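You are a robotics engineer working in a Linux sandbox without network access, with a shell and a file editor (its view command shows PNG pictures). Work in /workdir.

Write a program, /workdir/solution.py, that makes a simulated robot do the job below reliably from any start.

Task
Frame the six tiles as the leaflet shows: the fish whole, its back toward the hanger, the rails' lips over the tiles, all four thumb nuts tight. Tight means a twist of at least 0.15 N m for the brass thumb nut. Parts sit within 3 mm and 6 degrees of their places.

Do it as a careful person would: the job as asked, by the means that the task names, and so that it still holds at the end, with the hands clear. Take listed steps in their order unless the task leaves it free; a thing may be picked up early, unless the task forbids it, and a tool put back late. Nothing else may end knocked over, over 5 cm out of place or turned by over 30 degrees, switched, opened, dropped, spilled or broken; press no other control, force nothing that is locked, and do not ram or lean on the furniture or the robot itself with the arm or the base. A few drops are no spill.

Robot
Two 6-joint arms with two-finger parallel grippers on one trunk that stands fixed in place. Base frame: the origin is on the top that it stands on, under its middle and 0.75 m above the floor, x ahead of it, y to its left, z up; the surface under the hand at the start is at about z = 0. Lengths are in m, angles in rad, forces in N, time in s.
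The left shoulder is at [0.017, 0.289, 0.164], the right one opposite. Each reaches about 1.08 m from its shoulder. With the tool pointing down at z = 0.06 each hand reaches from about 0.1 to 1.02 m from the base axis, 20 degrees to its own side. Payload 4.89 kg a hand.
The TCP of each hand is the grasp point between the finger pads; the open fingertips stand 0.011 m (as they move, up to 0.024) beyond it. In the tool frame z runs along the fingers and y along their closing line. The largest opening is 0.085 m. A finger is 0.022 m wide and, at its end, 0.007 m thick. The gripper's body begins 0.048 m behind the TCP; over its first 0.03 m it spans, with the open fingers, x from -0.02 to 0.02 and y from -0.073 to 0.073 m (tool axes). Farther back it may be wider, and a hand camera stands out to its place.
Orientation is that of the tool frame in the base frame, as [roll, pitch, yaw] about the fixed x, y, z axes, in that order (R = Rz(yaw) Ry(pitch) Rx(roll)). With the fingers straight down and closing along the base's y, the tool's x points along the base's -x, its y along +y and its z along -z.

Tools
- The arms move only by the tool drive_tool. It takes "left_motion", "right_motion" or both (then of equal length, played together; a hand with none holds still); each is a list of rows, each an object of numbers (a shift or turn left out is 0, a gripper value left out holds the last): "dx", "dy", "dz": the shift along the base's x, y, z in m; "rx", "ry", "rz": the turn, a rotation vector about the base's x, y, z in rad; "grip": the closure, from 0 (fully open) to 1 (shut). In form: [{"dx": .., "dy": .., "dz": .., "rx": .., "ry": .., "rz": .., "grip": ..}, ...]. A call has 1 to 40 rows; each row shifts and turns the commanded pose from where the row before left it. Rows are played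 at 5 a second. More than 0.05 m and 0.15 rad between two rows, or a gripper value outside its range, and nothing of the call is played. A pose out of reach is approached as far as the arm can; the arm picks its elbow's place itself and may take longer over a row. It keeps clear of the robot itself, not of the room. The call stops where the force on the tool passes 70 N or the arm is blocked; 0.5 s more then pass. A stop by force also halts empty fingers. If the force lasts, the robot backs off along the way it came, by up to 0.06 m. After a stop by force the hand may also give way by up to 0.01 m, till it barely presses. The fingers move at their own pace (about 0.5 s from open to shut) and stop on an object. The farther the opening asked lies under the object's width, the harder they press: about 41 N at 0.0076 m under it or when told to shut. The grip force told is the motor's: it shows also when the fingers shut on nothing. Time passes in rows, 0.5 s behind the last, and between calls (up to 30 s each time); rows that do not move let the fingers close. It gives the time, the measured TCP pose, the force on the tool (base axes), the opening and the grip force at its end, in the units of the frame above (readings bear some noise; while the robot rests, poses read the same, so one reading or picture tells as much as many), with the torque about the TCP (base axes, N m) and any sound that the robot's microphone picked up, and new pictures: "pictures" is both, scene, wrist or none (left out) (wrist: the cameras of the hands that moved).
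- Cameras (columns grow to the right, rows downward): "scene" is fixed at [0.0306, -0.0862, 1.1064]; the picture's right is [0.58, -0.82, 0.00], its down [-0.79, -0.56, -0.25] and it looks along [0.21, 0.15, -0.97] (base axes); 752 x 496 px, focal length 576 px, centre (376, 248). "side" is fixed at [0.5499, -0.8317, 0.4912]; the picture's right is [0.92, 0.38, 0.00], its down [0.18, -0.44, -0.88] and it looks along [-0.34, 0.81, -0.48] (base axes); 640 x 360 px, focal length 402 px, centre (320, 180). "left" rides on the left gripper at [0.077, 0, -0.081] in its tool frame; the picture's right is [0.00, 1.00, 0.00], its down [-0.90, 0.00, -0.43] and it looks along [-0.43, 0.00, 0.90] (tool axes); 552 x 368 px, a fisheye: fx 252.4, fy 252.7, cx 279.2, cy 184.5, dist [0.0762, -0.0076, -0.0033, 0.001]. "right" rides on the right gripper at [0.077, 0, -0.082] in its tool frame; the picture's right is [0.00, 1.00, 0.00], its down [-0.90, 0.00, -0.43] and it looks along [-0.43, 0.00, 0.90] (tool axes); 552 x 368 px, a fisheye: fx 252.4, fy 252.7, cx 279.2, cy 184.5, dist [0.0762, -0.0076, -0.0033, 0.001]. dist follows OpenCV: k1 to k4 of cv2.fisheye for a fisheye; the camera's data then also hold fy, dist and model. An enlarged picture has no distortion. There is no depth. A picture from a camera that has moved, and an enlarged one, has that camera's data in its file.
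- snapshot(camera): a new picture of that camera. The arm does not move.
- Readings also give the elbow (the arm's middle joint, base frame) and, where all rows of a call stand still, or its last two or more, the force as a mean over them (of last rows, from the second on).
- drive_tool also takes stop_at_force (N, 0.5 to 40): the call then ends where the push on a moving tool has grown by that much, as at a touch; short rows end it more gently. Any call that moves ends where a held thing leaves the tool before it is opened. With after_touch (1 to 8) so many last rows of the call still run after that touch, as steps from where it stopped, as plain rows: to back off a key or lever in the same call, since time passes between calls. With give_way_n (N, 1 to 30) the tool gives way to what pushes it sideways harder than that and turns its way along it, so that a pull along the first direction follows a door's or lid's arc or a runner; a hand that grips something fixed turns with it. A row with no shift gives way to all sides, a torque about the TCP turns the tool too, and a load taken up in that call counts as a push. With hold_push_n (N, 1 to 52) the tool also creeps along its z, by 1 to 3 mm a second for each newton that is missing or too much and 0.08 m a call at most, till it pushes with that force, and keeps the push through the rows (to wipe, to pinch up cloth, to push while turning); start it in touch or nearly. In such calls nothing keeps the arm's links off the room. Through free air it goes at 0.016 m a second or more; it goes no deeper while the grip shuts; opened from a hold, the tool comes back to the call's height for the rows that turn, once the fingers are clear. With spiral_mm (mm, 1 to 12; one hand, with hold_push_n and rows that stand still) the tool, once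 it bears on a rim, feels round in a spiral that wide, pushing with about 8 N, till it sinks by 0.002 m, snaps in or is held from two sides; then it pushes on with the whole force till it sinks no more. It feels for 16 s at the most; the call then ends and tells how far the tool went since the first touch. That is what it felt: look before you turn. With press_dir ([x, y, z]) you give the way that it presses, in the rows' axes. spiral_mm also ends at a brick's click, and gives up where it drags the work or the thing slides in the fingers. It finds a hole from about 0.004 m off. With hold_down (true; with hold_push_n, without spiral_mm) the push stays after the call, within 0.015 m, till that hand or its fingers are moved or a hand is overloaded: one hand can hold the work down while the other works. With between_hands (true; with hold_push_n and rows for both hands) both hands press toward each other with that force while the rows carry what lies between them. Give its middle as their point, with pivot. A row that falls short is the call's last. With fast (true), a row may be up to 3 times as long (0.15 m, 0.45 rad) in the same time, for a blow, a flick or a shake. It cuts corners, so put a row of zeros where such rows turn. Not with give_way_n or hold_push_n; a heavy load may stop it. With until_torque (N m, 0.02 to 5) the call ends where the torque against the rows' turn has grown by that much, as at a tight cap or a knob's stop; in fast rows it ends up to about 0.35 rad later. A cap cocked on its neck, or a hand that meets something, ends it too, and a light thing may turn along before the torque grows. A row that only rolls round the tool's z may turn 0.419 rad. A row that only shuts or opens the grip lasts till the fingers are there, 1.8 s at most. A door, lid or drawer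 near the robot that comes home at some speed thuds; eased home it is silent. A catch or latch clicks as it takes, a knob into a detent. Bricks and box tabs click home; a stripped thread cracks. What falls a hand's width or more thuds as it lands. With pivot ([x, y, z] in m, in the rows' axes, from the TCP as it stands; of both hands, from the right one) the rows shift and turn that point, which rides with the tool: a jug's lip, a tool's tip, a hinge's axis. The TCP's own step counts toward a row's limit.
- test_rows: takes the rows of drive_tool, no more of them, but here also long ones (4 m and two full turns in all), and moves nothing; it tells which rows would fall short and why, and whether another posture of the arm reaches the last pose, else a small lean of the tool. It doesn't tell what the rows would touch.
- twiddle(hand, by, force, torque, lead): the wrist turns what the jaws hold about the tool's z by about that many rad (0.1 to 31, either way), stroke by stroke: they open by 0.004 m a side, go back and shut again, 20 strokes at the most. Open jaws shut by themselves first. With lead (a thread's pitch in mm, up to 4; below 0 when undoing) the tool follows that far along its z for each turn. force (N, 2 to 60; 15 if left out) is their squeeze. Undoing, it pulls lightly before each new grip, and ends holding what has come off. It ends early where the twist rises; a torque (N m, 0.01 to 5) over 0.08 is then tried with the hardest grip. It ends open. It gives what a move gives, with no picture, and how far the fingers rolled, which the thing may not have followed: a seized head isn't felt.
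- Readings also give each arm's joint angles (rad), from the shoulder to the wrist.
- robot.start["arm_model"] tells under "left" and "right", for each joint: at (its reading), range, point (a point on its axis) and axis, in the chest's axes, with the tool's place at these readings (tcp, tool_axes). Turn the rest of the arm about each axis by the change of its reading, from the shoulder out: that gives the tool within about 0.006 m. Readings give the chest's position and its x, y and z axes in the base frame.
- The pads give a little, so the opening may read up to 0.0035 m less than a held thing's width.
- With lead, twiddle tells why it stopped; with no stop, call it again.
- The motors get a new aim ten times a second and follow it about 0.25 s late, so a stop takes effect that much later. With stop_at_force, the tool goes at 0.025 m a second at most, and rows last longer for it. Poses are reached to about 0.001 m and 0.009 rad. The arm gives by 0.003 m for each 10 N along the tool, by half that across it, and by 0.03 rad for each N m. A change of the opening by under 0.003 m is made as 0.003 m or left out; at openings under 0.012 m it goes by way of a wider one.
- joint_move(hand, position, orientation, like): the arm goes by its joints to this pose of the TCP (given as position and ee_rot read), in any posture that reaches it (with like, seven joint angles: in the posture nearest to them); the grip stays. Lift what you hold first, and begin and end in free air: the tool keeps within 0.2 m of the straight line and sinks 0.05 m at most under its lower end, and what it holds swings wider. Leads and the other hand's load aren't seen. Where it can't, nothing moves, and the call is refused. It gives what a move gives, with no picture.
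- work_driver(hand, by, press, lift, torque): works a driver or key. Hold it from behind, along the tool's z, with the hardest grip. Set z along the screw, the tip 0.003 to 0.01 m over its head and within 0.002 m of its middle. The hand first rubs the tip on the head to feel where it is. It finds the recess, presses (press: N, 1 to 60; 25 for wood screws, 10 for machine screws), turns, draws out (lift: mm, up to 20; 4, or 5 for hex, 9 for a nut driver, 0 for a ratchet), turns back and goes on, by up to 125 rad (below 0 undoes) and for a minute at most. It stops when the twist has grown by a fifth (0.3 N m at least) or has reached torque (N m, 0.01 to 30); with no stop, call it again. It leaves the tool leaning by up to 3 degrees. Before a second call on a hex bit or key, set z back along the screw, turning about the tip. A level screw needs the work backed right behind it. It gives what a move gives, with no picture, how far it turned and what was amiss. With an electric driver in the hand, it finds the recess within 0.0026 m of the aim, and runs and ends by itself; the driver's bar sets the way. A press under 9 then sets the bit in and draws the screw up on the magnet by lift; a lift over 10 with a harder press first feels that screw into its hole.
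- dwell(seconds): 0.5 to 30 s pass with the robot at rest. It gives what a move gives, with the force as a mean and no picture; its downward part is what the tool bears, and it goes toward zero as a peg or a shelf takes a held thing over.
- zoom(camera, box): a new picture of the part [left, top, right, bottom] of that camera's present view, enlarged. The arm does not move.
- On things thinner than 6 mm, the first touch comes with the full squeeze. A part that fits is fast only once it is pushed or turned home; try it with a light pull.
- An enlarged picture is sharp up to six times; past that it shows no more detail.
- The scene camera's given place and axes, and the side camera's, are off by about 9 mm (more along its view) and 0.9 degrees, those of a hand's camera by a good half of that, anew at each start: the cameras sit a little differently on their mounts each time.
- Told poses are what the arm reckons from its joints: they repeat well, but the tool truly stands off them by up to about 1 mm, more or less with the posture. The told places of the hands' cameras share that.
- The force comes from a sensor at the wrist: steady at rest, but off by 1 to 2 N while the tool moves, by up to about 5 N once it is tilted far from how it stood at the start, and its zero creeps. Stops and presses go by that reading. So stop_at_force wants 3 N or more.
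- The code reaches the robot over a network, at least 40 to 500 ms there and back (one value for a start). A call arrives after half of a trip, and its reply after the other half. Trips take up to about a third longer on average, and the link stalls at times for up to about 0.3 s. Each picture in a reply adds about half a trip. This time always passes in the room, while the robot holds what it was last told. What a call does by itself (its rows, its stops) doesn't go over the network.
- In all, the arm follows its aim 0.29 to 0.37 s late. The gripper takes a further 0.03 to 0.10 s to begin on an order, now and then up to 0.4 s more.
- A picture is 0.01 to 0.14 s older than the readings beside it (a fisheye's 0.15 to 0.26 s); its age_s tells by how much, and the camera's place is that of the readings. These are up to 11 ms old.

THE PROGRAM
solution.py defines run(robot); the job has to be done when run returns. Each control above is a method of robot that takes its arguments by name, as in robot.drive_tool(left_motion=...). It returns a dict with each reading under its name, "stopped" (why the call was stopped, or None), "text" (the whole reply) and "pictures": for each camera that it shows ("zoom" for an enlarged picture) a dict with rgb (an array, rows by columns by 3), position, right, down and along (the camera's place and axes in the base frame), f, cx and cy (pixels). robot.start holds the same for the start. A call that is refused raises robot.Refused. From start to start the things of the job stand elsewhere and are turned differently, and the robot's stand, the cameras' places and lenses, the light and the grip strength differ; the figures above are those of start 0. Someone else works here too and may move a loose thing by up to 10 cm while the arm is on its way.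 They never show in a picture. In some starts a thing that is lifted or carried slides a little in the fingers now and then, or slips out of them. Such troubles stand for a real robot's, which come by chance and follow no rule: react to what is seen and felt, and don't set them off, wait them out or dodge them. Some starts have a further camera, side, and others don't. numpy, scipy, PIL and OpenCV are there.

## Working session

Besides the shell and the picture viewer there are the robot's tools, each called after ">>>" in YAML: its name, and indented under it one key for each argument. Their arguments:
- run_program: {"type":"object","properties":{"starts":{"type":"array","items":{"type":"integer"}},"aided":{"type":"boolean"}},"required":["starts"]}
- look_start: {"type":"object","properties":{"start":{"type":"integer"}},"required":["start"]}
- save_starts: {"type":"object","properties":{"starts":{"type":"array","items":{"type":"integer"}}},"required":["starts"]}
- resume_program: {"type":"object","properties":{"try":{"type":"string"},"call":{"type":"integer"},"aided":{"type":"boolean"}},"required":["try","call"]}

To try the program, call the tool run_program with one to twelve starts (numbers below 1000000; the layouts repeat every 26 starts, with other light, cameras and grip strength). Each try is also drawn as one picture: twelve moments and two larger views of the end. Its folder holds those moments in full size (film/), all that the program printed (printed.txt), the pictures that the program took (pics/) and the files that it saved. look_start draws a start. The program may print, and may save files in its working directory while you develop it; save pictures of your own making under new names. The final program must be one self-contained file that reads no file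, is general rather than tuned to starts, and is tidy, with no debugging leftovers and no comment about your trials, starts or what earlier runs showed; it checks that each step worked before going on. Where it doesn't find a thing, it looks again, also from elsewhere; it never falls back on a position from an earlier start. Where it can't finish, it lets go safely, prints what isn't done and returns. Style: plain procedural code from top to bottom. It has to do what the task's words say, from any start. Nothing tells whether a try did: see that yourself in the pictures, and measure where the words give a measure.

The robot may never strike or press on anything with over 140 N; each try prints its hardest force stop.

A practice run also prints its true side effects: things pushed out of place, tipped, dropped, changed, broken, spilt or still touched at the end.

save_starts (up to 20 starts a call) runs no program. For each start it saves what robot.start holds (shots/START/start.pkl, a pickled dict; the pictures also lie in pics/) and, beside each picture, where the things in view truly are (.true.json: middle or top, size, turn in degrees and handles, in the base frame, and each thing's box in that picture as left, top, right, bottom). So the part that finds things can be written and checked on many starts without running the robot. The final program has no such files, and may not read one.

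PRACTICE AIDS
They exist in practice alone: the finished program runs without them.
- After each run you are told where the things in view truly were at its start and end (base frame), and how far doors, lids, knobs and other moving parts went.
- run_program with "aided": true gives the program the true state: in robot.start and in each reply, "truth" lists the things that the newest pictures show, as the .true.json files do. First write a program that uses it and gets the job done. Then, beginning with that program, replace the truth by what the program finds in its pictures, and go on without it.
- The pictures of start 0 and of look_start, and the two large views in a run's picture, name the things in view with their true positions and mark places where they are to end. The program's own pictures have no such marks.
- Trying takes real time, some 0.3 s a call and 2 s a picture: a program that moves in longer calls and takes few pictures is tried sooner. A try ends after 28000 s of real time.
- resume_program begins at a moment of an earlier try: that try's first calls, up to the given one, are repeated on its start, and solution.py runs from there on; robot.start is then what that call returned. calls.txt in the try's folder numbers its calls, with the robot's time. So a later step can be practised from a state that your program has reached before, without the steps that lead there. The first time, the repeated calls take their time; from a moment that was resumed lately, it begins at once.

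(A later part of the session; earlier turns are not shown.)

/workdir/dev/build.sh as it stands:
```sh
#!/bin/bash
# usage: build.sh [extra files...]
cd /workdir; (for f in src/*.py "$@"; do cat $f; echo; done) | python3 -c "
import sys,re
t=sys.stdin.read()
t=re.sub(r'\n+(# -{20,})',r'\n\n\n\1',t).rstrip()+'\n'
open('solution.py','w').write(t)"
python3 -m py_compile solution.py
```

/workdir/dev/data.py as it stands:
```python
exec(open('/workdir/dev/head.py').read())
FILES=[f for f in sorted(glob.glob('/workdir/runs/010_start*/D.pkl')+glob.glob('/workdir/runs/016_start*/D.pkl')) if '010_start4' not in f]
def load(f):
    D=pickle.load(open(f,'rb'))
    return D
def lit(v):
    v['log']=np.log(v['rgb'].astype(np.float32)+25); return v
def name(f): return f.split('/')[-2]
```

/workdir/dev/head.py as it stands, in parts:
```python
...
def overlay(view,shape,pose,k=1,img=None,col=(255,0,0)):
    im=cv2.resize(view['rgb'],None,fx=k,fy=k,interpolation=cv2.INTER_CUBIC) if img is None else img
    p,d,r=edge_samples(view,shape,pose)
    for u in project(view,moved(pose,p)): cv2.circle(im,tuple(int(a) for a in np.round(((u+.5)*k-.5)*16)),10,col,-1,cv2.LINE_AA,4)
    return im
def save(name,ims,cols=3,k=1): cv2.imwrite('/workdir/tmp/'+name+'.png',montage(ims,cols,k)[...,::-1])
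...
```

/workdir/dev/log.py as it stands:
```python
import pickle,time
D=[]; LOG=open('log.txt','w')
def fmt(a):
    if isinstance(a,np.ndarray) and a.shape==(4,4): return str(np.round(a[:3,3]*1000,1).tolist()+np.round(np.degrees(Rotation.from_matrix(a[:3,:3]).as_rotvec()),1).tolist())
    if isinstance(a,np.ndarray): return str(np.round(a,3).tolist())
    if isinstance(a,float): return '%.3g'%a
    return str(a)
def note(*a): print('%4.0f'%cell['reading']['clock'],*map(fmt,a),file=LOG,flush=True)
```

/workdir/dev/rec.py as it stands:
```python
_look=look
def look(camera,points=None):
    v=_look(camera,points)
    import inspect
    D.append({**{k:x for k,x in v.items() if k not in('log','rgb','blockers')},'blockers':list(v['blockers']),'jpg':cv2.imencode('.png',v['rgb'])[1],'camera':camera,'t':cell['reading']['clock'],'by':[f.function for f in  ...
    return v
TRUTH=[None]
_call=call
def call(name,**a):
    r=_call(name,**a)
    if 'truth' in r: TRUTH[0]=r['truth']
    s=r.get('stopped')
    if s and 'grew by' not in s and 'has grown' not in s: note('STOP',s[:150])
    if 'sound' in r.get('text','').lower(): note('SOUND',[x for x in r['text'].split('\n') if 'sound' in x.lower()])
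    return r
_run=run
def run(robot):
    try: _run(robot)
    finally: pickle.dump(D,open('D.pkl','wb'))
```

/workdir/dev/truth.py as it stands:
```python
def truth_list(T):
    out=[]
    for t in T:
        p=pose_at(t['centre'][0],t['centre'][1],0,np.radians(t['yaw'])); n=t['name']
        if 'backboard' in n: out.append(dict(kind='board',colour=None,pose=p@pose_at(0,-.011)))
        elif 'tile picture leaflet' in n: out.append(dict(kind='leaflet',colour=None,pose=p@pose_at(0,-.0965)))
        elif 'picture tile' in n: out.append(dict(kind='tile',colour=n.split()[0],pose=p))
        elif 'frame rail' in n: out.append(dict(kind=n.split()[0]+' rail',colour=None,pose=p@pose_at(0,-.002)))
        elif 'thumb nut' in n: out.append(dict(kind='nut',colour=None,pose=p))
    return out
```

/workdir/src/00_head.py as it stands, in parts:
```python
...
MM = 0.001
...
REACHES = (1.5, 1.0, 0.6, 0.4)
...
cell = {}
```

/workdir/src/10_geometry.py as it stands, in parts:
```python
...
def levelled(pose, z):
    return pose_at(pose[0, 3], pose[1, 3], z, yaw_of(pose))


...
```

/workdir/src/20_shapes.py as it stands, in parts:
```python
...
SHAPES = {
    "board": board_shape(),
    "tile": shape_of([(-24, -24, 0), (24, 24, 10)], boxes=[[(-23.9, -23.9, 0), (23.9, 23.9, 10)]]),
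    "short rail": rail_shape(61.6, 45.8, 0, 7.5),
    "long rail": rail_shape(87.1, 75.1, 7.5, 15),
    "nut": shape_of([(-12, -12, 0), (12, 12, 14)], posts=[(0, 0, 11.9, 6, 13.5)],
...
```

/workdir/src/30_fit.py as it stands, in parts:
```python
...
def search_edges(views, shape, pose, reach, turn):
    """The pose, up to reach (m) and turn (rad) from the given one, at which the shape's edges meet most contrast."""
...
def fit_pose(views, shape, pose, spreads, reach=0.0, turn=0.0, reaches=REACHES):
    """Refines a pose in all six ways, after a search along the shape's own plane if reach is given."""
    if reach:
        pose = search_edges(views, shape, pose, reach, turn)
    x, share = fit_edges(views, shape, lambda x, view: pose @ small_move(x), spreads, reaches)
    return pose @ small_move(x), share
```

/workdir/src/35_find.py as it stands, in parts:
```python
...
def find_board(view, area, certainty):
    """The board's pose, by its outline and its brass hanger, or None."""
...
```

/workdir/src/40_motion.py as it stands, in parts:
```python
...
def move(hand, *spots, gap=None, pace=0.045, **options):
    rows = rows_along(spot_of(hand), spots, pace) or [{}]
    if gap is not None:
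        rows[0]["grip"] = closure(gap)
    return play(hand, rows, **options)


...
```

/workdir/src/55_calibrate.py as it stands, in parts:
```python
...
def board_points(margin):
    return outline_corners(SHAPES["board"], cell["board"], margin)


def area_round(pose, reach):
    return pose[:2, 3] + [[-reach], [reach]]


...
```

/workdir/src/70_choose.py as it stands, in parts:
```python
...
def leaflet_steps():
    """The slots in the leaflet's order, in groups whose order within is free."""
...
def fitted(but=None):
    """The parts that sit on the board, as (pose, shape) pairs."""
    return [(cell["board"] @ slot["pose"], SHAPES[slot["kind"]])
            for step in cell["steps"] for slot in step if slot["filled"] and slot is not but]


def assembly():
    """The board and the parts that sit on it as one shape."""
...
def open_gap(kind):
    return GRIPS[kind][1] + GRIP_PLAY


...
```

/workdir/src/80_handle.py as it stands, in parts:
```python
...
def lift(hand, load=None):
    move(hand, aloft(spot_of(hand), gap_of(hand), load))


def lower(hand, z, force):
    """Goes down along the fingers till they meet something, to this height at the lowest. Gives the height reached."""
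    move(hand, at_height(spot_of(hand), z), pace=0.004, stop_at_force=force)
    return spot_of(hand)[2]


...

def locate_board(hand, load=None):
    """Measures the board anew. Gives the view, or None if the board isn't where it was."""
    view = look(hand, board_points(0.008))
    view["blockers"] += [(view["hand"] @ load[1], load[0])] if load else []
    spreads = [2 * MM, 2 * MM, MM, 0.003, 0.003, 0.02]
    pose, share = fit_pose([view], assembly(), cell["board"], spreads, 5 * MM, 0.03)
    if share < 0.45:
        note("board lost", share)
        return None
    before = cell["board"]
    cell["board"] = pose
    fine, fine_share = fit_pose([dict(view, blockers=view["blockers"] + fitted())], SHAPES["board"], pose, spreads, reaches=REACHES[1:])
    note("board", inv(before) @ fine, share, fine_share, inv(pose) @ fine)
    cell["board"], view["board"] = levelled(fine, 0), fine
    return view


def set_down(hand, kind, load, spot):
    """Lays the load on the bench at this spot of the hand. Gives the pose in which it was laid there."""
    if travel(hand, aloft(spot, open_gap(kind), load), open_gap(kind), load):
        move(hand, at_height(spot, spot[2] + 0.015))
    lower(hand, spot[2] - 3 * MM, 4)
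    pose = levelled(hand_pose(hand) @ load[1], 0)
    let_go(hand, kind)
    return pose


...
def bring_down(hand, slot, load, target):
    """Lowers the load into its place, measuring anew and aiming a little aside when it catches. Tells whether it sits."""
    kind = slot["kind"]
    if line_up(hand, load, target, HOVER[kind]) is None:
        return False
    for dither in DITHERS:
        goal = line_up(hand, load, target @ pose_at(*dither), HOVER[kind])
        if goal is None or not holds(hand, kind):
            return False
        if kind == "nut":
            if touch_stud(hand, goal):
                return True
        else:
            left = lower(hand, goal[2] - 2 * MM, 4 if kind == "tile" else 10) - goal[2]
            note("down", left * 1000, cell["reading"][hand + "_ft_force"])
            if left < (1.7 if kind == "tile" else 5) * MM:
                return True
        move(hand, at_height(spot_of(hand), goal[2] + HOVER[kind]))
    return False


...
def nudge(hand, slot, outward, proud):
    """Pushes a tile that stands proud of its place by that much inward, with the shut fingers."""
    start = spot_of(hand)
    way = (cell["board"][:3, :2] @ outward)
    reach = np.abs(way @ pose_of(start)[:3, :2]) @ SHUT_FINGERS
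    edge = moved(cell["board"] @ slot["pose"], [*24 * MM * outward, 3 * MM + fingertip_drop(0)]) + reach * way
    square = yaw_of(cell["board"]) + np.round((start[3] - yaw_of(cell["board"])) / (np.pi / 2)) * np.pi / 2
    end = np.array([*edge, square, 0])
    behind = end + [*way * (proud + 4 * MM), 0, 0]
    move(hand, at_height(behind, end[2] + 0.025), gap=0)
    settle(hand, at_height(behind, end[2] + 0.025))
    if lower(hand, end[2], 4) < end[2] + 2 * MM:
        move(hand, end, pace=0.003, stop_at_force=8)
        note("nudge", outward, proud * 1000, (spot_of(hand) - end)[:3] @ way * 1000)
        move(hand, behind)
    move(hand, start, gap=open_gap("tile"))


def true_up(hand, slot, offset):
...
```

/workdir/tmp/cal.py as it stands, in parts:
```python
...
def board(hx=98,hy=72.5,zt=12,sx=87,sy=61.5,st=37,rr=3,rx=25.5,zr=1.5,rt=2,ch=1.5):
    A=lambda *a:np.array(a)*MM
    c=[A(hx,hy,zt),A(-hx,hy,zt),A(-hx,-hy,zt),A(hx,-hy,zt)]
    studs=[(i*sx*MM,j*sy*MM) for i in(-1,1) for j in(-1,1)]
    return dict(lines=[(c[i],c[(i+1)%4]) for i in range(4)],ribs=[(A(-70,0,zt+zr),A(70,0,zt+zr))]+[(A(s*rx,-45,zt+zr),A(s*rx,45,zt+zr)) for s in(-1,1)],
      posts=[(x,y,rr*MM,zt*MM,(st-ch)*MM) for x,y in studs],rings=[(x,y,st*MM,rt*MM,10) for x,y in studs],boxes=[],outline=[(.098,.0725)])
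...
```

View /workdir/runs/018_start17/film.png

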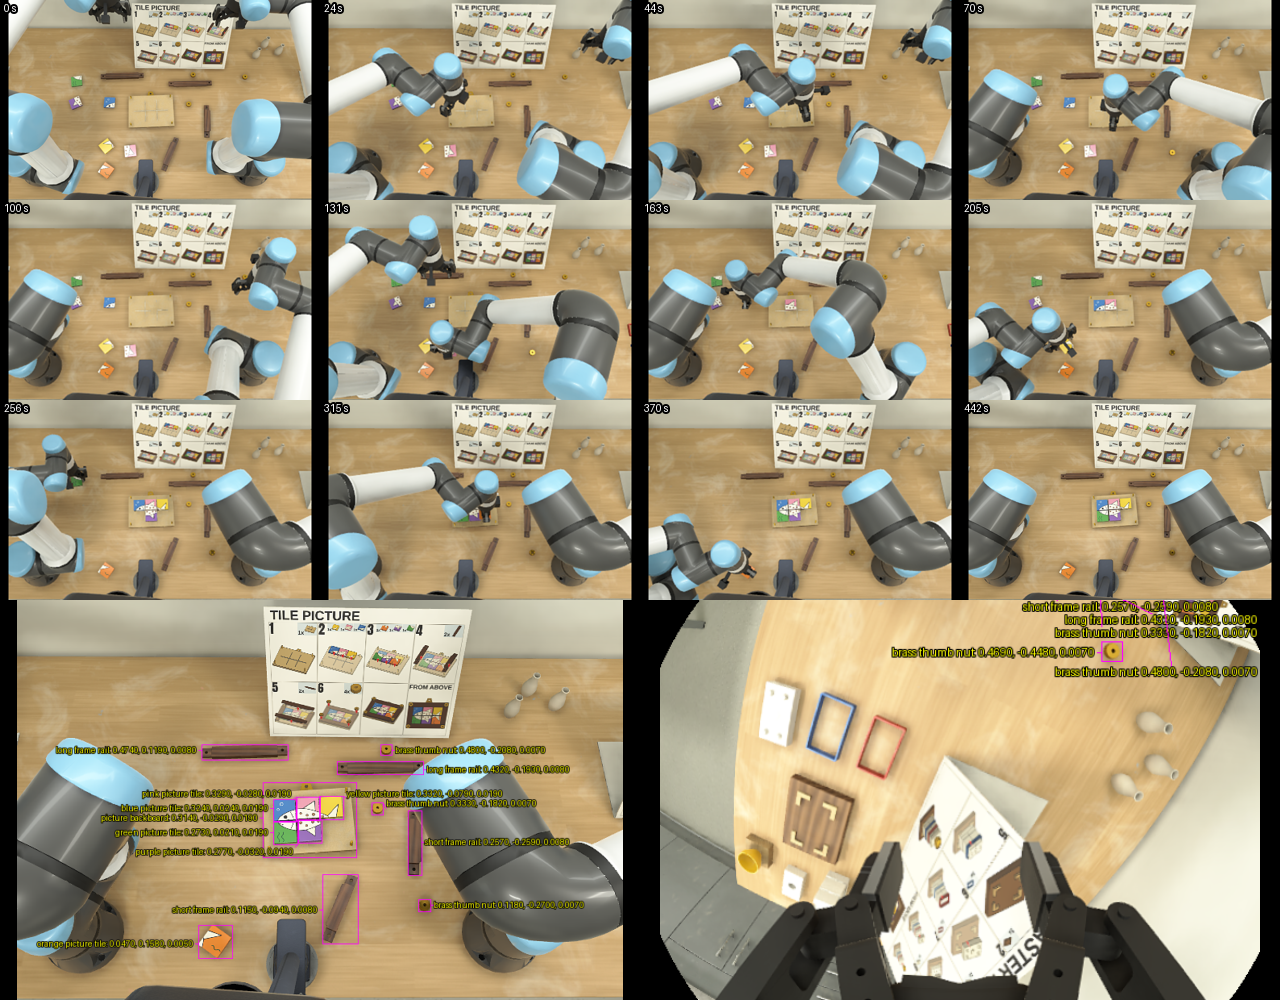

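```bash
cd /workdir && python3 - <<'EOF'
p='src/80_handle.py'; t=open(p).read()
t=t.replace('''        move(hand, behind)
    move(hand, start, gap=open_gap("tile"))
''','''        move(hand, behind)
    lift(hand)
    move(hand, start, gap=open_gap("tile"))
''')
i=t.index('def locate_board'); j=t.index('def set_down')
t=t[:i]+'''def fit_board(view, pose):
    """Measures the board in a view, by all that sits on it and then by its own edges. Tells whether it is there."""
    spreads = [2 * MM, 2 * MM, MM, 0.003, 0.003, 0.02]
    pose, share = fit_pose([view], assembly(), pose, spreads, 5 * MM, 0.03)
    if share < 0.52:
        note("board lost", share)
        return False
    before = cell["board"]
    cell["board"] = pose
    bare = dict(view, blockers=view["blockers"] + fitted())
    view["board"], fine_share = fit_pose([bare], SHAPES["board"], pose, spreads, reaches=REACHES[1:])
    note("board", inv(before) @ view["board"], share, fine_share)
    cell["board"] = levelled(view["board"], 0)
    return True


def spot_board(view):
    """Looks for the board all over a view, and measures it. Tells whether it is there."""
    pose = find_board(view, area_round(cell["board"], 0.25), 0.3)
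    return pose is not None and fit_board(view, search_edges([view], assembly(), pose, 0.012, 0.06))


def locate_board(hand, load=None):
    """Measures the board anew from where the hand is. Gives the view, or None if it doesn't show the board."""
    for points in (board_points(0.008), None):
        view = look(hand, points)
        view["blockers"] += [(view["hand"] @ load[1], load[0])] if load else []
        if spot_board(view) if points is None else fit_board(view, cell["board"]):
            return view
    return None


'''+t[j:]
t=t.replace('left = lower(hand, goal[2] - 2 * MM, 4 if kind == "tile" else 10) - goal[2]','left = lower(hand, goal[2] - 3 * MM, 4 if kind == "tile" else 10) - goal[2]')
t=t.replace('(1.7 if kind == "tile" else 5)','(0.6 if kind == "tile" else 5)')
open(p,'w').write(t)
p='dev/rec.py'; t=open(p).read()
t=t.replace("'grew by' not in s and 'has grown' not in s","'grew by' not in s and 'as much as was asked' not in s")
open(p,'w').write(t)
EOF
dev/build.sh dev/truth.py dev/log.py dev/rec.py
```

```text
(no output)
```

>>> run_program:
  starts: [17,10]
  aided: true

```text
start 17: the program ran to its end; ended at 1287 s after 825 calls; force stops 0; side effects: none; picture: runs/019_start17/film.png
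truly, at the start (base frame, m): picture backboard middle [0.312, -0.015, 0.019], turned -88.0 degrees; blue picture tile middle [0.342, 0.17, 0.005], turned -92.0 degrees; pink picture tile middle [0.126, 0.069, 0.005], turned -173.0 degrees; yellow picture tile middle [0.146, 0.169, 0.005], turned 41.0 degrees; green picture tile middle [0.446, 0.327, 0.005], turned -80.0 degrees; purple picture tile middle [0.34, 0.32, 0.005], turned -154.0 degrees; orange picture tile middle [0.048, 0.163, 0.005], turned -34.0 degrees; short frame rail middle [0.115, -0.094, 0.008], turned -23.0 degrees; long frame rail middle [0.474, 0.119, 0.008], turned -88.0 degrees; short frame rail middle [0.257, -0.259, 0.008], turned 177.0 degrees; long frame rail middle [0.432, -0.193, 0.008], turned 92.0 degrees; brass thumb nut middle [0.333, -0.182, 0.007], turned -151.0 degrees; brass thumb nut middle [0.118, -0.27, 0.007], turned 179.0 degrees; brass thumb nut middle [0.469, -0.448, 0.007], turned 45.0 degrees; brass thumb nut middle [0.48, -0.208, 0.007], turned -73.0 degrees; tile picture leaflet middle [0.611, -0.149, 0.133], turned -91.0 degrees
truly, at the end (base frame, m): picture backboard middle [0.324, -0.066, 0.019], turned -92.0 degrees; blue picture tile middle [0.341, -0.016, 0.019], turned -92.0 degrees; pink picture tile middle [0.338, -0.066, 0.019], turned -92.0 degrees; yellow picture tile middle [0.337, -0.117, 0.019], turned -92.0 degrees; green picture tile middle [0.289, -0.014, 0.019], turned -93.0 degrees; purple picture tile middle [0.286, -0.065, 0.019], turned -93.0 degrees; orange picture tile middle [0.285, -0.115, 0.019], turned -92.0 degrees; short frame rail middle [0.31, -0.151, 0.022], turned -2.0 degrees; long frame rail middle [0.253, -0.063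, 0.021], turned -93.0 degrees; short frame rail middle [0.317, 0.019, 0.022], turned 178.0 degrees; long frame rail middle [0.373, -0.068, 0.021], turned 88.0 degrees; brass thumb nut middle [0.371, -0.155, 0.036], turned 15.0 degrees; brass thumb nut middle [0.248, -0.15, 0.036], turned 38.0 degrees; brass thumb nut middle [0.255, 0.024, 0.036], turned -66.0 degrees; brass thumb nut middle [0.378, 0.019, 0.036], turned 178.0 degrees; steel spindle middle [0.233, 0.639, 0.041], turned 90.0 degrees
The frame is finished.

start 10: the program ran to its end; ended at 1194 s after 567 calls; force stops 0; side effects: none; picture: runs/019_start10/film.png
truly, at the start (base frame, m): picture backboard middle [0.259, -0.028, 0.019], turned -151.0 degrees; blue picture tile middle [0.41, 0.21, 0.005], turned -174.0 degrees; pink picture tile middle [0.431, 0.329, 0.005], turned 142.0 degrees; yellow picture tile middle [0.333, 0.228, 0.005], turned -8.0 degrees; green picture tile middle [0.172, 0.348, 0.005], turned -173.0 degrees; purple picture tile middle [0.338, 0.152, 0.005], turned -97.0 degrees; orange picture tile middle [0.266, 0.164, 0.005], turned -93.0 degrees; short frame rail middle [0.284, -0.249, 0.008], turned -2.0 degrees; long frame rail middle [0.46, 0.035, 0.008], turned -97.0 degrees; short frame rail middle [0.38, -0.376, 0.008], turned -85.0 degrees; long frame rail middle [0.433, -0.18, 0.008], turned 90.0 degrees; brass thumb nut middle [0.324, -0.185, 0.007], turned -109.0 degrees; brass thumb nut middle [0.206, -0.322, 0.007], turned 111.0 degrees; brass thumb nut middle [0.326, -0.358, 0.007], turned 3.0 degrees; brass thumb nut middle [0.253, -0.183, 0.007], turned -109.0 degrees; tile picture leaflet middle [0.622, -0.045, 0.133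], turned -90.0 degrees
truly, at the end (base frame, m): picture backboard middle [0.259, -0.028, 0.019], turned -151.0 degrees; blue picture tile middle [0.311, -0.016, 0.019], turned -152.0 degrees; pink picture tile middle [0.266, -0.041, 0.019], turned -151.0 degrees; yellow picture tile middle [0.254, 0.038, 0.022], turned -102.0 degrees; green picture tile middle [0.172, 0.348, 0.005], turned -173.0 degrees; purple picture tile middle [0.338, 0.152, 0.005], turned -97.0 degrees; orange picture tile middle [0.266, 0.164, 0.005], turned -93.0 degrees; short frame rail middle [0.284, -0.249, 0.008], turned -2.0 degrees; long frame rail middle [0.46, 0.035, 0.008], turned -97.0 degrees; short frame rail middle [0.38, -0.376, 0.008], turned -85.0 degrees; long frame rail middle [0.433, -0.18, 0.008], turned 90.0 degrees; brass thumb nut middle [0.324, -0.185, 0.007], turned -109.0 degrees; brass thumb nut middle [0.206, -0.322, 0.007], turned 111.0 degrees; brass thumb nut middle [0.326, -0.358, 0.007], turned 3.0 degrees; brass thumb nut middle [0.253, -0.183, 0.007], turned -109.0 degrees; brass ball ring middle [0.223, 0.713, 0.027], turned -90.0 degrees
Not done: yellow tile, purple tile, green tile, orange tile, short rail at the tail, short rail at the head, long rail at the back, long rail at the belly, thumb nut 1, thumb nut 2, thumb nut 3, thumb nut 4
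```

```bash
cd /workdir && awk '$1>=248' runs/019_start17/log.txt | cut -c1-170; echo; awk '$1>=150' runs/019_start10/log.txt | cut -c1-200 | head -40
```

```text
 252 load [1.3, 0.0, -1.0, -0.0, 2.5, 0.0] 0.983
 252 board [-0.2, -0.4, -0.1, -0.0, 0.1, -0.0] 0.776 0.957
 253 lined up [0.406, 0.596, 13.162, -0.116, -0.115]
 254 load [1.3, 0.4, -1.9, 0.0, 0.9, 0.1] 0.955
 254 board [0.1, -0.1, -0.2, 0.0, 0.1, 0.0] 0.845 0.913
 256 lined up [-0.3, 0.085, 12.425, -0.1, -0.115]
 258 down -0.875 [0.1, -0.3, 0.5]
 261 board [0.1, 0.2, -0.2, 0.0, 0.1, -0.0] 0.705 0.921
 261 slot green tile [-8.7, -0.6, -0.7, 0.3, 0.2, -0.1] 0.889
 267 nudge [-1.0, 0.0] 8.76 1.41
 270 board [1.7, 0.2, -0.2, 0.0, 0.1, 0.2] 0.646 0.952
 270 slot green tile [0.5, -0.8, -0.5, 0.1, 0.0, 0.1] 0.901
 277 nudge [0.0, -1.0] 0.868 0.224
 281 board [-0.2, -0.1, -0.2, 0.0, 0.1, 0.0] 0.647 0.956
 281 slot green tile [0.6, -0.5, -0.6, 0.2, -0.1, -0.0] 0.877
 281 plan orange tile left [0.047, 0.161, 0.026, -0.601, -0.0] [0.268, -0.069, 0.04, -1.529, -0.0] 1 0
 285 confirm tile orange [-1.5, 1.7, 0.0, 0.0, 0.0, 0.5]
 291 grasp left tile [0.001, -0.001, -0.001, -0.001, -0.005] 0.048 32.8
 296 load [-0.4, 0.5, -0.9, 0.1, 1.5, -0.4] 1
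 296 board [0.0, 0.3, -0.3, 0.0, -0.1, -0.0] 0.703 0.866
 298 lined up [0.218, 0.123, 12.673, 0.193, -0.115]
 300 load [-0.7, 0.6, -1.0, 0.1, 0.9, -0.2] 0.965
 300 board [-0.0, -0.1, -0.3, -0.0, -0.2, -0.0] 0.715 0.901
 301 lined up [0.482, -0.054, 13.13, -0.064, -0.057]
 302 down -1.27 [-0.1, 0.2, 0.6]
 306 board [0.3, 0.0, -0.1, -0.1, -0.1, 0.0] 0.746 0.917
 306 slot orange tile [0.2, -10.1, -0.8, 0.0, 0.5, -0.1] 0.812
 312 nudge [0.0, -1.0] 10.2 0.789
 316 board [-0.3, 0.7, 0.0, -0.1, -0.1, 0.3] 0.748 0.92
 316 slot orange tile [-0.0, 0.5, -0.6, -0.3, 0.5, -0.0] 0.879
 316 plan short rail at the tail left [0.114, -0.095, 0.033, -0.403, -0.0] [0.305, -0.102, 0.047, 0.045, -0.0] 1 0
 320 confirm short rail None [-0.2, 0.5, 0.0, 0.0, 0.0, 0.2]
 324 grasp left short rail [-0.0, -0.0, 0.0, 0.002, -0.007] 0.0259 32.7
 328 load [0.5, 0.4, -0.6, 0.1, 0.5, -0.1] 0.845
 328 board [-0.1, -0.1, 0.1, 0.1, -0.2, -0.2] 0.732 0.884
 329 lined up [-0.285, 0.41, 25.442, -0.125, 0.115]
 330 load [0.5, 0.4, -0.5, 0.2, 0.5, -0.1] 0.849
 330 board [0.4, -0.1, 0.1, 0.1, -0.2, 0.0] 0.708 0.851
 332 lined up [-0.519, -0.287, 25.225, -0.168, 0.115]
 334 down -0.175 [-0.5, 1.7, 5.4]
 337 board [-0.4, -0.0, 0.0, 0.0, -0.1, 0.0] 0.659 0.895
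 337 slot short rail at the tail [-0.1, -0.8, 0.5, 0.2, 0.5, 0.0] 0.662
 337 plan short rail at the head left [0.256, -0.261, 0.033, -0.048, -0.0] [0.297, 0.068, 0.047, 0.044, -0.0] 1 0
 343 confirm short rail None [-0.1, -1.8, 0.0, 0.0, 0.0, -0.4]
 350 grasp left short rail [0.0, -0.0, 0.0, 0.001, 0.0] 0.0259 33.1
 354 load [-0.2, 0.5, -0.5, -0.1, 0.2, -0.1] 0.925
 354 board [-0.2, -0.4, 0.0, -0.0, 0.1, 0.1] 0.661 0.92
 356 lined up [-0.434, -0.159, 25.634, 0.234, 0.0]
 357 load [-0.2, 0.5, -0.3, -0.1, 0.3, -0.1] 0.934
 357 board [0.1, -0.1, -0.0, -0.0, -0.2, -0.0] 0.724 0.854
 357 lined up [-0.551, -0.025, 25.698, 0.285, 0.0]
 360 down -0.00224 [-0.7, 1.2, 5.6]
 363 board [-0.0, 0.2, 0.1, -0.0, 0.1, -0.0] 0.695 0.899
 363 slot short rail at the head [0.3, 0.3, 0.4, 0.3, -0.5, 0.3] 0.794
 363 plan long rail at the belly left [0.472, 0.119, 0.033, 1.609, -0.0] [0.241, -0.019, 0.047, 1.616, -0.0] 1 0
 368 confirm fallback long rail 0.834
 368 confirm long rail None [-0.8, 0.1, 0.0, 0.0, 0.0, -0.2]
 373 grasp left long rail [-0.001, 0.0, -0.001, -0.001, -0.007] 0.0259 32.8
 377 load [-0.9, 0.5, -0.2, -0.0, 1.0, -0.1] 0.852
 377 board [0.4, -0.7, 0.6, 0.0, 0.1, 0.0] 0.582 0.962
 378 lined up [-0.205, 0.178, 26.304, -0.196, 0.115]
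 379 load [-0.9, 0.5, -0.3, 0.0, 1.1, -0.1] 0.904
 379 board [-0.2, -0.4, 1.1, -0.0, -0.0, -0.1] 0.599 0.997
 379 lined up [0.194, -0.157, 26.304, -0.115, 0.115]
 382 down 3 [0.0, -0.2, 0.8]
 386 board [0.2, 0.5, 0.8, -0.2, 0.1, 0.1] 0.573 0.881
 386 slot long rail at the belly [-0.4, -0.1, 0.5, -0.1, 0.5, 0.0] 0.655
 386 plan long rail at the back left [0.431, -0.191, 0.033, 1.6, -0.0] [0.359, -0.014, 0.047, 1.618, -0.0] 1 0
 390 confirm fallback long rail 0.917
 390 confirm long rail None [-1.3, -0.7, 0.0, 0.0, 0.0, -0.2]
 394 grasp left long rail [0.0, 0.0, 0.0, 0.002, 0.002] 0.0259 33.1
 398 load [-1.0, 0.3, -0.8, 0.1, 0.3, -0.3] 0.917
 398 board lost 0.425
 398 board lost 0.402
 406 plan long rail at the back left [0.431, -0.191, 0.033, 1.598, -0.0] [0.359, -0.014, 0.047, 1.618, -0.0] 1 0
 408 confirm fallback long rail 0.892
 408 confirm long rail None [-0.2, 0.5, 0.0, 0.0, 0.0, -0.1]
 413 grasp left long rail [0.0, 0.0, -0.0, 0.003, 0.002] 0.0259 32.5
 417 load [-0.2, 0.4, -0.9, 0.1, 1.6, -0.1] 0.884
 417 board lost 0.434
 417 board lost 0.479
 425 plan long rail at the back left [0.433, -0.191, 0.033, 1.59, -0.0] [0.359, -0.014, 0.047, 1.618, -0.0] 1 0
 427 confirm fallback long rail 0.891
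 427 confirm long rail None [-0.1, 0.8, 0.0, 0.0, 0.0, -0.1]
 432 grasp left long rail [0.0, -0.0, -0.0, 0.001, 0.003] 0.0259 33
 436 load [-0.8, 0.3, -0.7, 0.1, 0.4, -0.2] 0.889
 436 board lost 0.475
 436 board lost 0.341
 444 plan long rail at the back left [0.433, -0.192, 0.033, 1.592, -0.0] [0.359, -0.014, 0.047, 1.618, -0.0] 1 0
 446 confirm fallback long rail 0.863
 446 confirm long rail None [0.4, 0.4, 0.0, 0.0, 0.0, -0.0]
 450 grasp left long rail [0.0, 0.0, 0.0, 0.001, 0.005] 0.0259 32.2
 454 load [-0.2, 0.4, -1.1, 0.0, 1.5, -0.1] 0.892
 454 board lost 0.451
 454 board [-0.0, 2.6, 0.7, 0.0, -0.0, -0.6] 0.543 0.857
 457 lined up [-0.356, 0.424, 25.883, -0.233, 0.0]
 458 load [-0.3, 0.4, -0.9, 0.0, 1.1, -0.2] 0.858
 458 board lost 0.506
 458 board [0.5, 0.0, 0.7, 0.0, -0.1, 0.4] 0.521 0.667
 460 lined up [-0.22, -0.393, 25.932, -0.159, -0.0]
 462 down -0.468 [-1.0, 1.0, 5.7]
 466 board [-0.5, -0.6, 0.3, 0.0, -0.1, -0.2] 0.582 0.709
 466 slot long rail at the back [-0.1, -0.1, -0.2, 0.2, -0.3, -0.1] 0.824
 466 plan thumb nut 1 left [0.333, -0.181, 0.029, 1.745, -0.0] [0.367, -0.101, 0.058, 1.611, -0.0] 1 2.44
 470 confirm nut None [-0.0, -0.8, 0.0, 0.0, 0.0, 0.0]
 474 grasp left nut [-0.0, 0.0, 0.0, 0.0, -0.005] 0.0235 33.4
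 478 load [-0.9, 0.3, 0.1, 0.1, 0.9, -0.0] 0.732
 478 board [0.2, 0.3, 0.3, 0.1, 0.0, -0.2] 0.636 0.875
 484 lined up [-0.073, -0.603, 22.985, 0.208, -0.172]
 485 load [-0.8, 0.4, -0.1, 0.1, 0.5, -0.0] 0.795
 485 board [-0.3, -0.5, 0.6, 0.3, -0.2, 0.5] 0.613 0.628
 486 lined up [-0.129, -0.13, 23.691, -0.253, -0.172]
 493 stud 7.79 2.2 [0.171, -0.03, 5.591, 0.583, -2.0]
 592 run down 39.6 True [0.4, 0.1, -5.1, 13.0, -3.0]
 593 tighten 0.25 0.161 True [0.01, 0.12, -0.14]
 597 tighten 0.25 0.158 True [0.02, 0.15, -0.22]
 600 board [0.4, 1.2, -0.0, 0.1, -0.1, 0.0] 0.521 0.744
 600 slot thumb nut 1 [-0.0, -0.9, -0.1, 0.3, 0.2, 0.0] 0.815
 600 plan thumb nut 3 left [0.118, -0.272, 0.029, 0.0, -0.0] [0.245, -0.107, 0.058, -0.13, -0.0] 1 2.44
 605 confirm nut None [-0.2, 2.5, 0.0, 0.0, 0.0, 0.0]
 610 grasp left nut [-0.0, 0.0, -0.001, -0.0, 0.003] 0.024 33
 614 load [0.4, 0.3, 0.6, 0.1, 0.1, -0.0] 0.796
 614 board [0.4, -0.2, -0.2, -0.1, -0.0, 0.0] 0.733 0.899
 618 lined up [-0.182, -0.353, 22.707, 0.114, 0.286]
 619 load [0.3, 0.3, 0.9, 0.0, 0.9, -0.0] 0.845
 619 board [-0.1, -0.1, -0.0, -0.2, 0.0, -0.1] 0.605 0.75
 619 lined up [-0.03, -0.053, 23.033, 0.185, 0.286]
 627 stud 8.43 2.1 [-0.33, 0.647, 6.333, 3.229, -4.0]
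 722 run down 38.7 True [-0.2, 0.4, -5.2, 18.0, -7.0]
 724 tighten 0.25 0.116 True [0.02, 0.17, -0.17]
 727 tighten 0.25 0.117 True [0.03, 0.09, -0.21]
 730 board [-0.1, -0.7, 0.2, -0.1, -0.1, -0.6] 0.533 0.226
 730 slot thumb nut 3 [-1.0, 0.2, 0.5, -0.2, 0.9, -0.0] 0.804
 730 plan thumb nut 4 left [0.479, -0.208, 0.029, -0.349, -0.0] [0.36, 0.072, 0.058, -0.489, -0.0] 1 2.44
 735 confirm nut None [-0.1, -0.1, 0.0, 0.0, 0.0, 0.0]
 740 grasp left nut [0.0, -0.0, -0.0, -0.002, 0.004] 0.0235 32.5
 744 load [-0.1, 0.5, 0.5, -0.0, 0.5, 0.0] 0.862
 744 board [-0.4, -0.6, -0.2, 0.2, -0.2, 0.1] 0.641 0.372
 749 lined up [-0.079, 0.401, 23.278, 0.002, 0.115]
 750 load [-0.0, 0.5, 0.5, -0.0, 0.5, 0.0] 0.8
 750 board [-0.2, 0.6, -0.2, -0.0, -0.0, -0.0] 0.668 0.892
 753 lined up [0.093, -0.087, 22.869, 0.011, 0.115]
 760 stud 7.87 1.1 [-0.107, 0.113, 6.769, 0.187, 3.0]
 762 load [-0.6, 0.4, 0.6, 0.0, 0.6, -0.0] 0.822
 762 board [0.4, -1.1, -0.0, -0.0, -0.0, 0.3] 0.625 0.855
 763 lined up [-0.356, -0.352, 23.205, 0.191, 0.115]
 771 stud 7.7 0.1 [-0.356, -0.652, 7.605, 3.339, 2.0]
 773 load [-0.3, 0.4, 0.6, 0.0, 1.0, -0.0] 0.801
 773 board [0.1, 0.1, -0.1, -0.0, -0.0, -0.0] 0.652 0.841
 773 lined up [0.289, 0.351, 22.642, 0.229, 0.115]
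 779 stud 7.64 0.2 [-0.611, 0.151, 7.442, 3.988, 2.0]
 781 load [-0.3, 0.4, 0.8, 0.0, 1.1, -0.0] 0.802
 781 board [-0.0, 0.0, -0.4, -0.0, -0.1, 0.0] 0.7 0.843
 784 lined up [0.403, -0.054, 22.776, 0.206, 0.115]
 791 stud 7.48 0.1 [0.403, -0.054, 7.376, 3.597, 2.0]
 793 load [-0.2, 0.4, 0.9, 0.0, 1.7, -0.0] 0.785
 793 board [0.1, 0.1, -0.2, -0.1, -0.1, 0.0] 0.647 0.822
 794 lined up [0.497, 0.388, 22.83, 0.204, 0.115]
 801 stud 7.93 1 [0.697, 0.188, 6.93, 1.557, 3.0]
 803 load [-0.8, 0.4, 1.2, 0.0, 0.7, -0.0] 0.849
 803 board [0.0, -0.3, -0.2, 0.0, -0.1, 0.4] 0.695 0.886
 806 lined up [0.372, -0.23, 23.188, -0.165, 0.115]
 813 stud 7.79 2.5 [-0.328, -0.23, 5.288, -4.881, 2.0]
 938 run down 38.6 True [-13.5, -17.6, -5.1, 10.0, 3.0]
 940 tighten 0.25 0.394 True [-0.05, 0.06, -0.15]
 945 tighten 0.25 0.424 True [-0.06, -0.04, -0.22]
 948 board lost 0.238
 948 board lost 0.188
 948 plan thumb nut 2 right [0.468, -0.448, 0.029, -0.0, -0.0] [0.235, 0.067, 0.058, 0.572, -0.0] 1 2.44
 962 confirm nut None [0.5, -0.4, 0.0, 0.0, 0.0, 0.0]
 966 grasp right nut [0.0, -0.0, -0.0, 0.002, -0.004] 0.0233 32.6
 973 load [0.4, -0.6, 0.6, -0.1, 1.2, 0.0] 0.836
 973 board lost 0.204
 973 board [17.7, -13.3, -0.4, -0.1, -0.1, 0.4] 0.609 0.649
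 980 lined up [0.298, 0.597, 23.22, 0.185, 0.115]
 980 load [0.3, -0.6, 0.9, -0.1, 1.4, 0.0] 0.811
 980 board lost 0.494
 980 board lost 0.12
 990 plan thumb nut 2 right [0.468, -0.448, 0.029, -0.002, -0.0] [0.222, 0.048, 0.058, 0.579, -0.0] 1 2.44
 993 confirm nut None [0.0, -0.8, 0.0, 0.0, 0.0, 0.0]
 997 grasp right nut [-0.0, 0.0, -0.001, 0.0, -0.003] 0.0233 32.7
1003 load [0.4, -0.6, 0.8, -0.1, 0.9, 0.0] 0.82
1003 board lost 0.508
1003 board [0.3, 0.1, -0.6, -0.1, -0.1, 0.0] 0.573 0.57
1010 lined up [-0.434, -0.498, 22.559, -0.191, -0.115]
1011 load [0.6, -0.7, 0.5, -0.1, 0.9, 0.0] 0.818
1011 board lost 0.475
1011 board lost 0.133
1021 plan thumb nut 2 right [0.468, -0.448, 0.029, 0.002, -0.0] [0.222, 0.048, 0.058, 0.579, -0.0] 1 2.44
1024 confirm nut None [0.2, -0.6, 0.0, 0.0, 0.0, -0.0]
1029 grasp right nut [-0.0, 0.001, -0.0, -0.0, -0.003] 0.0233 33
1035 load [0.4, -0.7, 0.7, -0.1, 0.9, 0.0] 0.85
1035 board [-0.1, 0.3, -0.2, -0.0, -0.1, -0.0] 0.537 0.616
1041 lined up [0.224, 0.001, 22.913, -0.188, 0.0]
1042 load [0.5, -0.7, 0.6, -0.1, 1.0, 0.0] 0.833
1042 board lost 0.477
1042 board lost 0.152
1052 plan thumb nut 2 right [0.468, -0.448, 0.029, 0.351, -0.0] [0.222, 0.048, 0.058, 0.579, -0.0] 1 2.44
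1055 confirm nut None [-0.1, -0.8, 0.0, 0.0, 0.0, -0.0]
1059 grasp right nut [0.0, -0.0, -0.0, 0.003, -0.004] 0.024 32.8
1065 load [1.1, -0.6, -0.0, -0.1, 0.0, 0.0] 0.796
1065 board lost 0.506
1065 board [-0.2, -0.2, -0.4, -0.1, -0.1, 0.3] 0.574 0.514
1071 lined up [0.149, 0.034, 23.284, 0.241, -0.115]
1072 load [1.1, -0.7, 0.0, -0.1, 0.5, 0.0] 0.786
1072 board [0.6, -0.8, -0.5, -0.0, -0.0, 0.1] 0.633 0.907
1075 lined up [-0.351, -0.399, 22.84, 0.173, -0.115]
1081 stud 7.24 1.9 [0.349, 0.601, 5.34, 3.016, -2.0]
1273 run down 39.9 True [37.9, -31.7, -4.9, 17.0, 16.0]
1274 tighten 0.25 0.23 True [-0.08, -0.24, -0.27]
1279 tighten 0.25 0.263 True [-0.05, -0.32, -0.19]
1282 board lost 0.165
1282 board lost 0.271

 155 confirm tile pink [0.0, 0.0, 0.0, 0.0, 0.0, 0.1]
 160 grasp left tile [0.0, 0.0, 0.0, 0.001, -0.002] 0.0481 32.3
 165 load [0.6, -1.0, -1.3, -0.1, 1.1, 0.1] 0.876
 165 board [1.6, 1.1, -0.1, -0.2, 0.0, 0.1] 0.986 0.989
 167 lined up [-0.127, 0.156, 12.575, 0.16, 0.0]
 168 load [0.7, -0.9, -0.9, -0.1, 1.9, 0.2] 0.909
 168 board [-0.1, 0.0, -0.1, -0.1, 0.0, -0.0] 0.985 0.985
 170 lined up [-0.482, 0.057, 12.737, 0.251, 0.0]
 172 down -0.363 [-0.5, -0.9, 1.4]
 175 board [0.1, -0.0, 0.0, -0.1, 0.0, 0.0] 0.841 0.921
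 175 slot pink tile [0.3, -0.0, -0.4, 0.3, 0.3, -0.2] 0.889
 175 plan blue tile left [0.409, 0.21, 0.026, 0.095, -0.0] [0.311, -0.017, 0.04, 0.5, -0.0] 1 0
 179 confirm tile blue [-0.4, 0.2, 0.0, 0.0, 0.0, 0.1]
 184 grasp left tile [-0.0, -0.0, -0.001, 0.002, 0.004] 0.0481 33.1
 189 load [1.5, -1.1, -0.5, -0.1, 1.5, -0.1] 0.967
 189 board [0.1, -0.1, -0.1, -0.1, 0.1, -0.1] 0.819 0.876
 191 lined up [-0.059, -0.099, 12.716, -0.258, -0.0]
 192 load [0.9, -0.9, -0.6, -0.1, 0.5, 0.1] 0.814
 192 board [-0.1, 0.1, -0.0, -0.2, 0.1, 0.0] 0.909 0.963
 192 lined up [-0.41, -0.053, 12.634, 0.031, 0.0]
 194 down -0.966 [0.4, 0.3, 1.5]
 198 board [0.0, -0.1, -0.1, -0.0, 0.1, -0.0] 0.832 0.864
 198 slot blue tile [0.2, 0.3, -0.9, 0.0, -0.2, -0.1] 0.938
 198 plan yellow tile left [0.333, 0.227, 0.026, -0.133, -0.0] [0.221, -0.066, 0.04, -2.643, -0.0] 1 0
 202 confirm tile yellow [0.5, -0.2, 0.0, 0.0, 0.0, -0.2]
 208 grasp left tile [-0.0, -0.001, 0.001, 0.0, -0.007] 0.0481 32.3
 213 STOP stopped in row 17 (left hand): the held thing left the tool; the commanded pose is now the measured one
 213 DROPPED tile [0.25, 0.011, 0.085, -1.987, 0.004]
```

View /workdir/runs/019_start17/film.png

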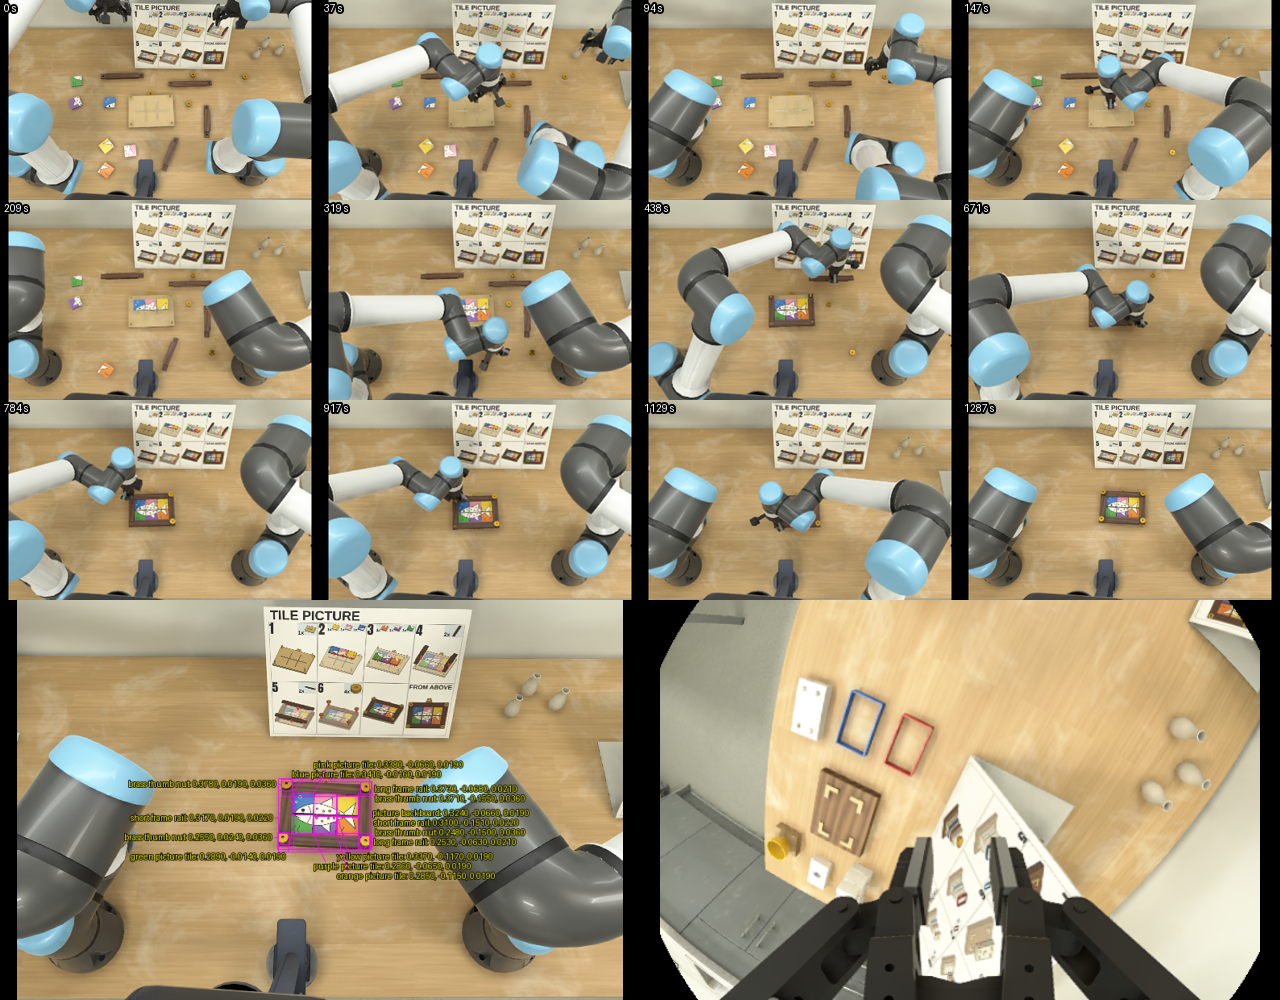

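```bash
cd /workdir && cat >> dev/data.py <<'EOF'
def run_views(run):
    D=pickle.load(open(f'/workdir/runs/{run}/D.pkl','rb'))
    return D
def V(v):
    v=dict(v); v['rgb']=cv2.imdecode(v['jpg'],1); v['blockers']=list(v['blockers']); return lit(v)
def state(v):
    cell['steps']=leaflet_steps(); cell['board']=v['board']
    for st in cell['steps']:
        for s in st: s['filled']=s['name'] in v['filled']
EOF
cat > tmp/g1.py <<'EOF'
exec(open('/workdir/dev/data.py').read())
D=run_views('019_start17'); ims=[]
for t in (398,485,750,773,980):
    v=V([v for v in D if v['by'][0]=='locate_board' and v['t']>=t-1][0]); state(v)
    p,s=fit_pose([v],assembly(),v['board'],[2*MM,2*MM,MM,.003,.003,.02],5*MM,.03); print(v['t'],s,v['rgb'].shape)
    ims.append(overlay(v,assembly(),p,1))
D=run_views('019_start10'); v=V([v for v in D if v['t']>213][0]); ims.append(v['rgb'])
save('a',ims,2)
EOF
OMP_NUM_THREADS=1 python3 tmp/g1.py
```

```text
398.3 0.36610156297683716 (552, 552, 3)
485.0 0.6093049645423889 (552, 552, 3)
750.1 0.6493226289749146 (552, 552, 3)
772.7 0.5899912118911743 (552, 552, 3)
980.5 0.46642711758613586 (552, 552, 3)
```

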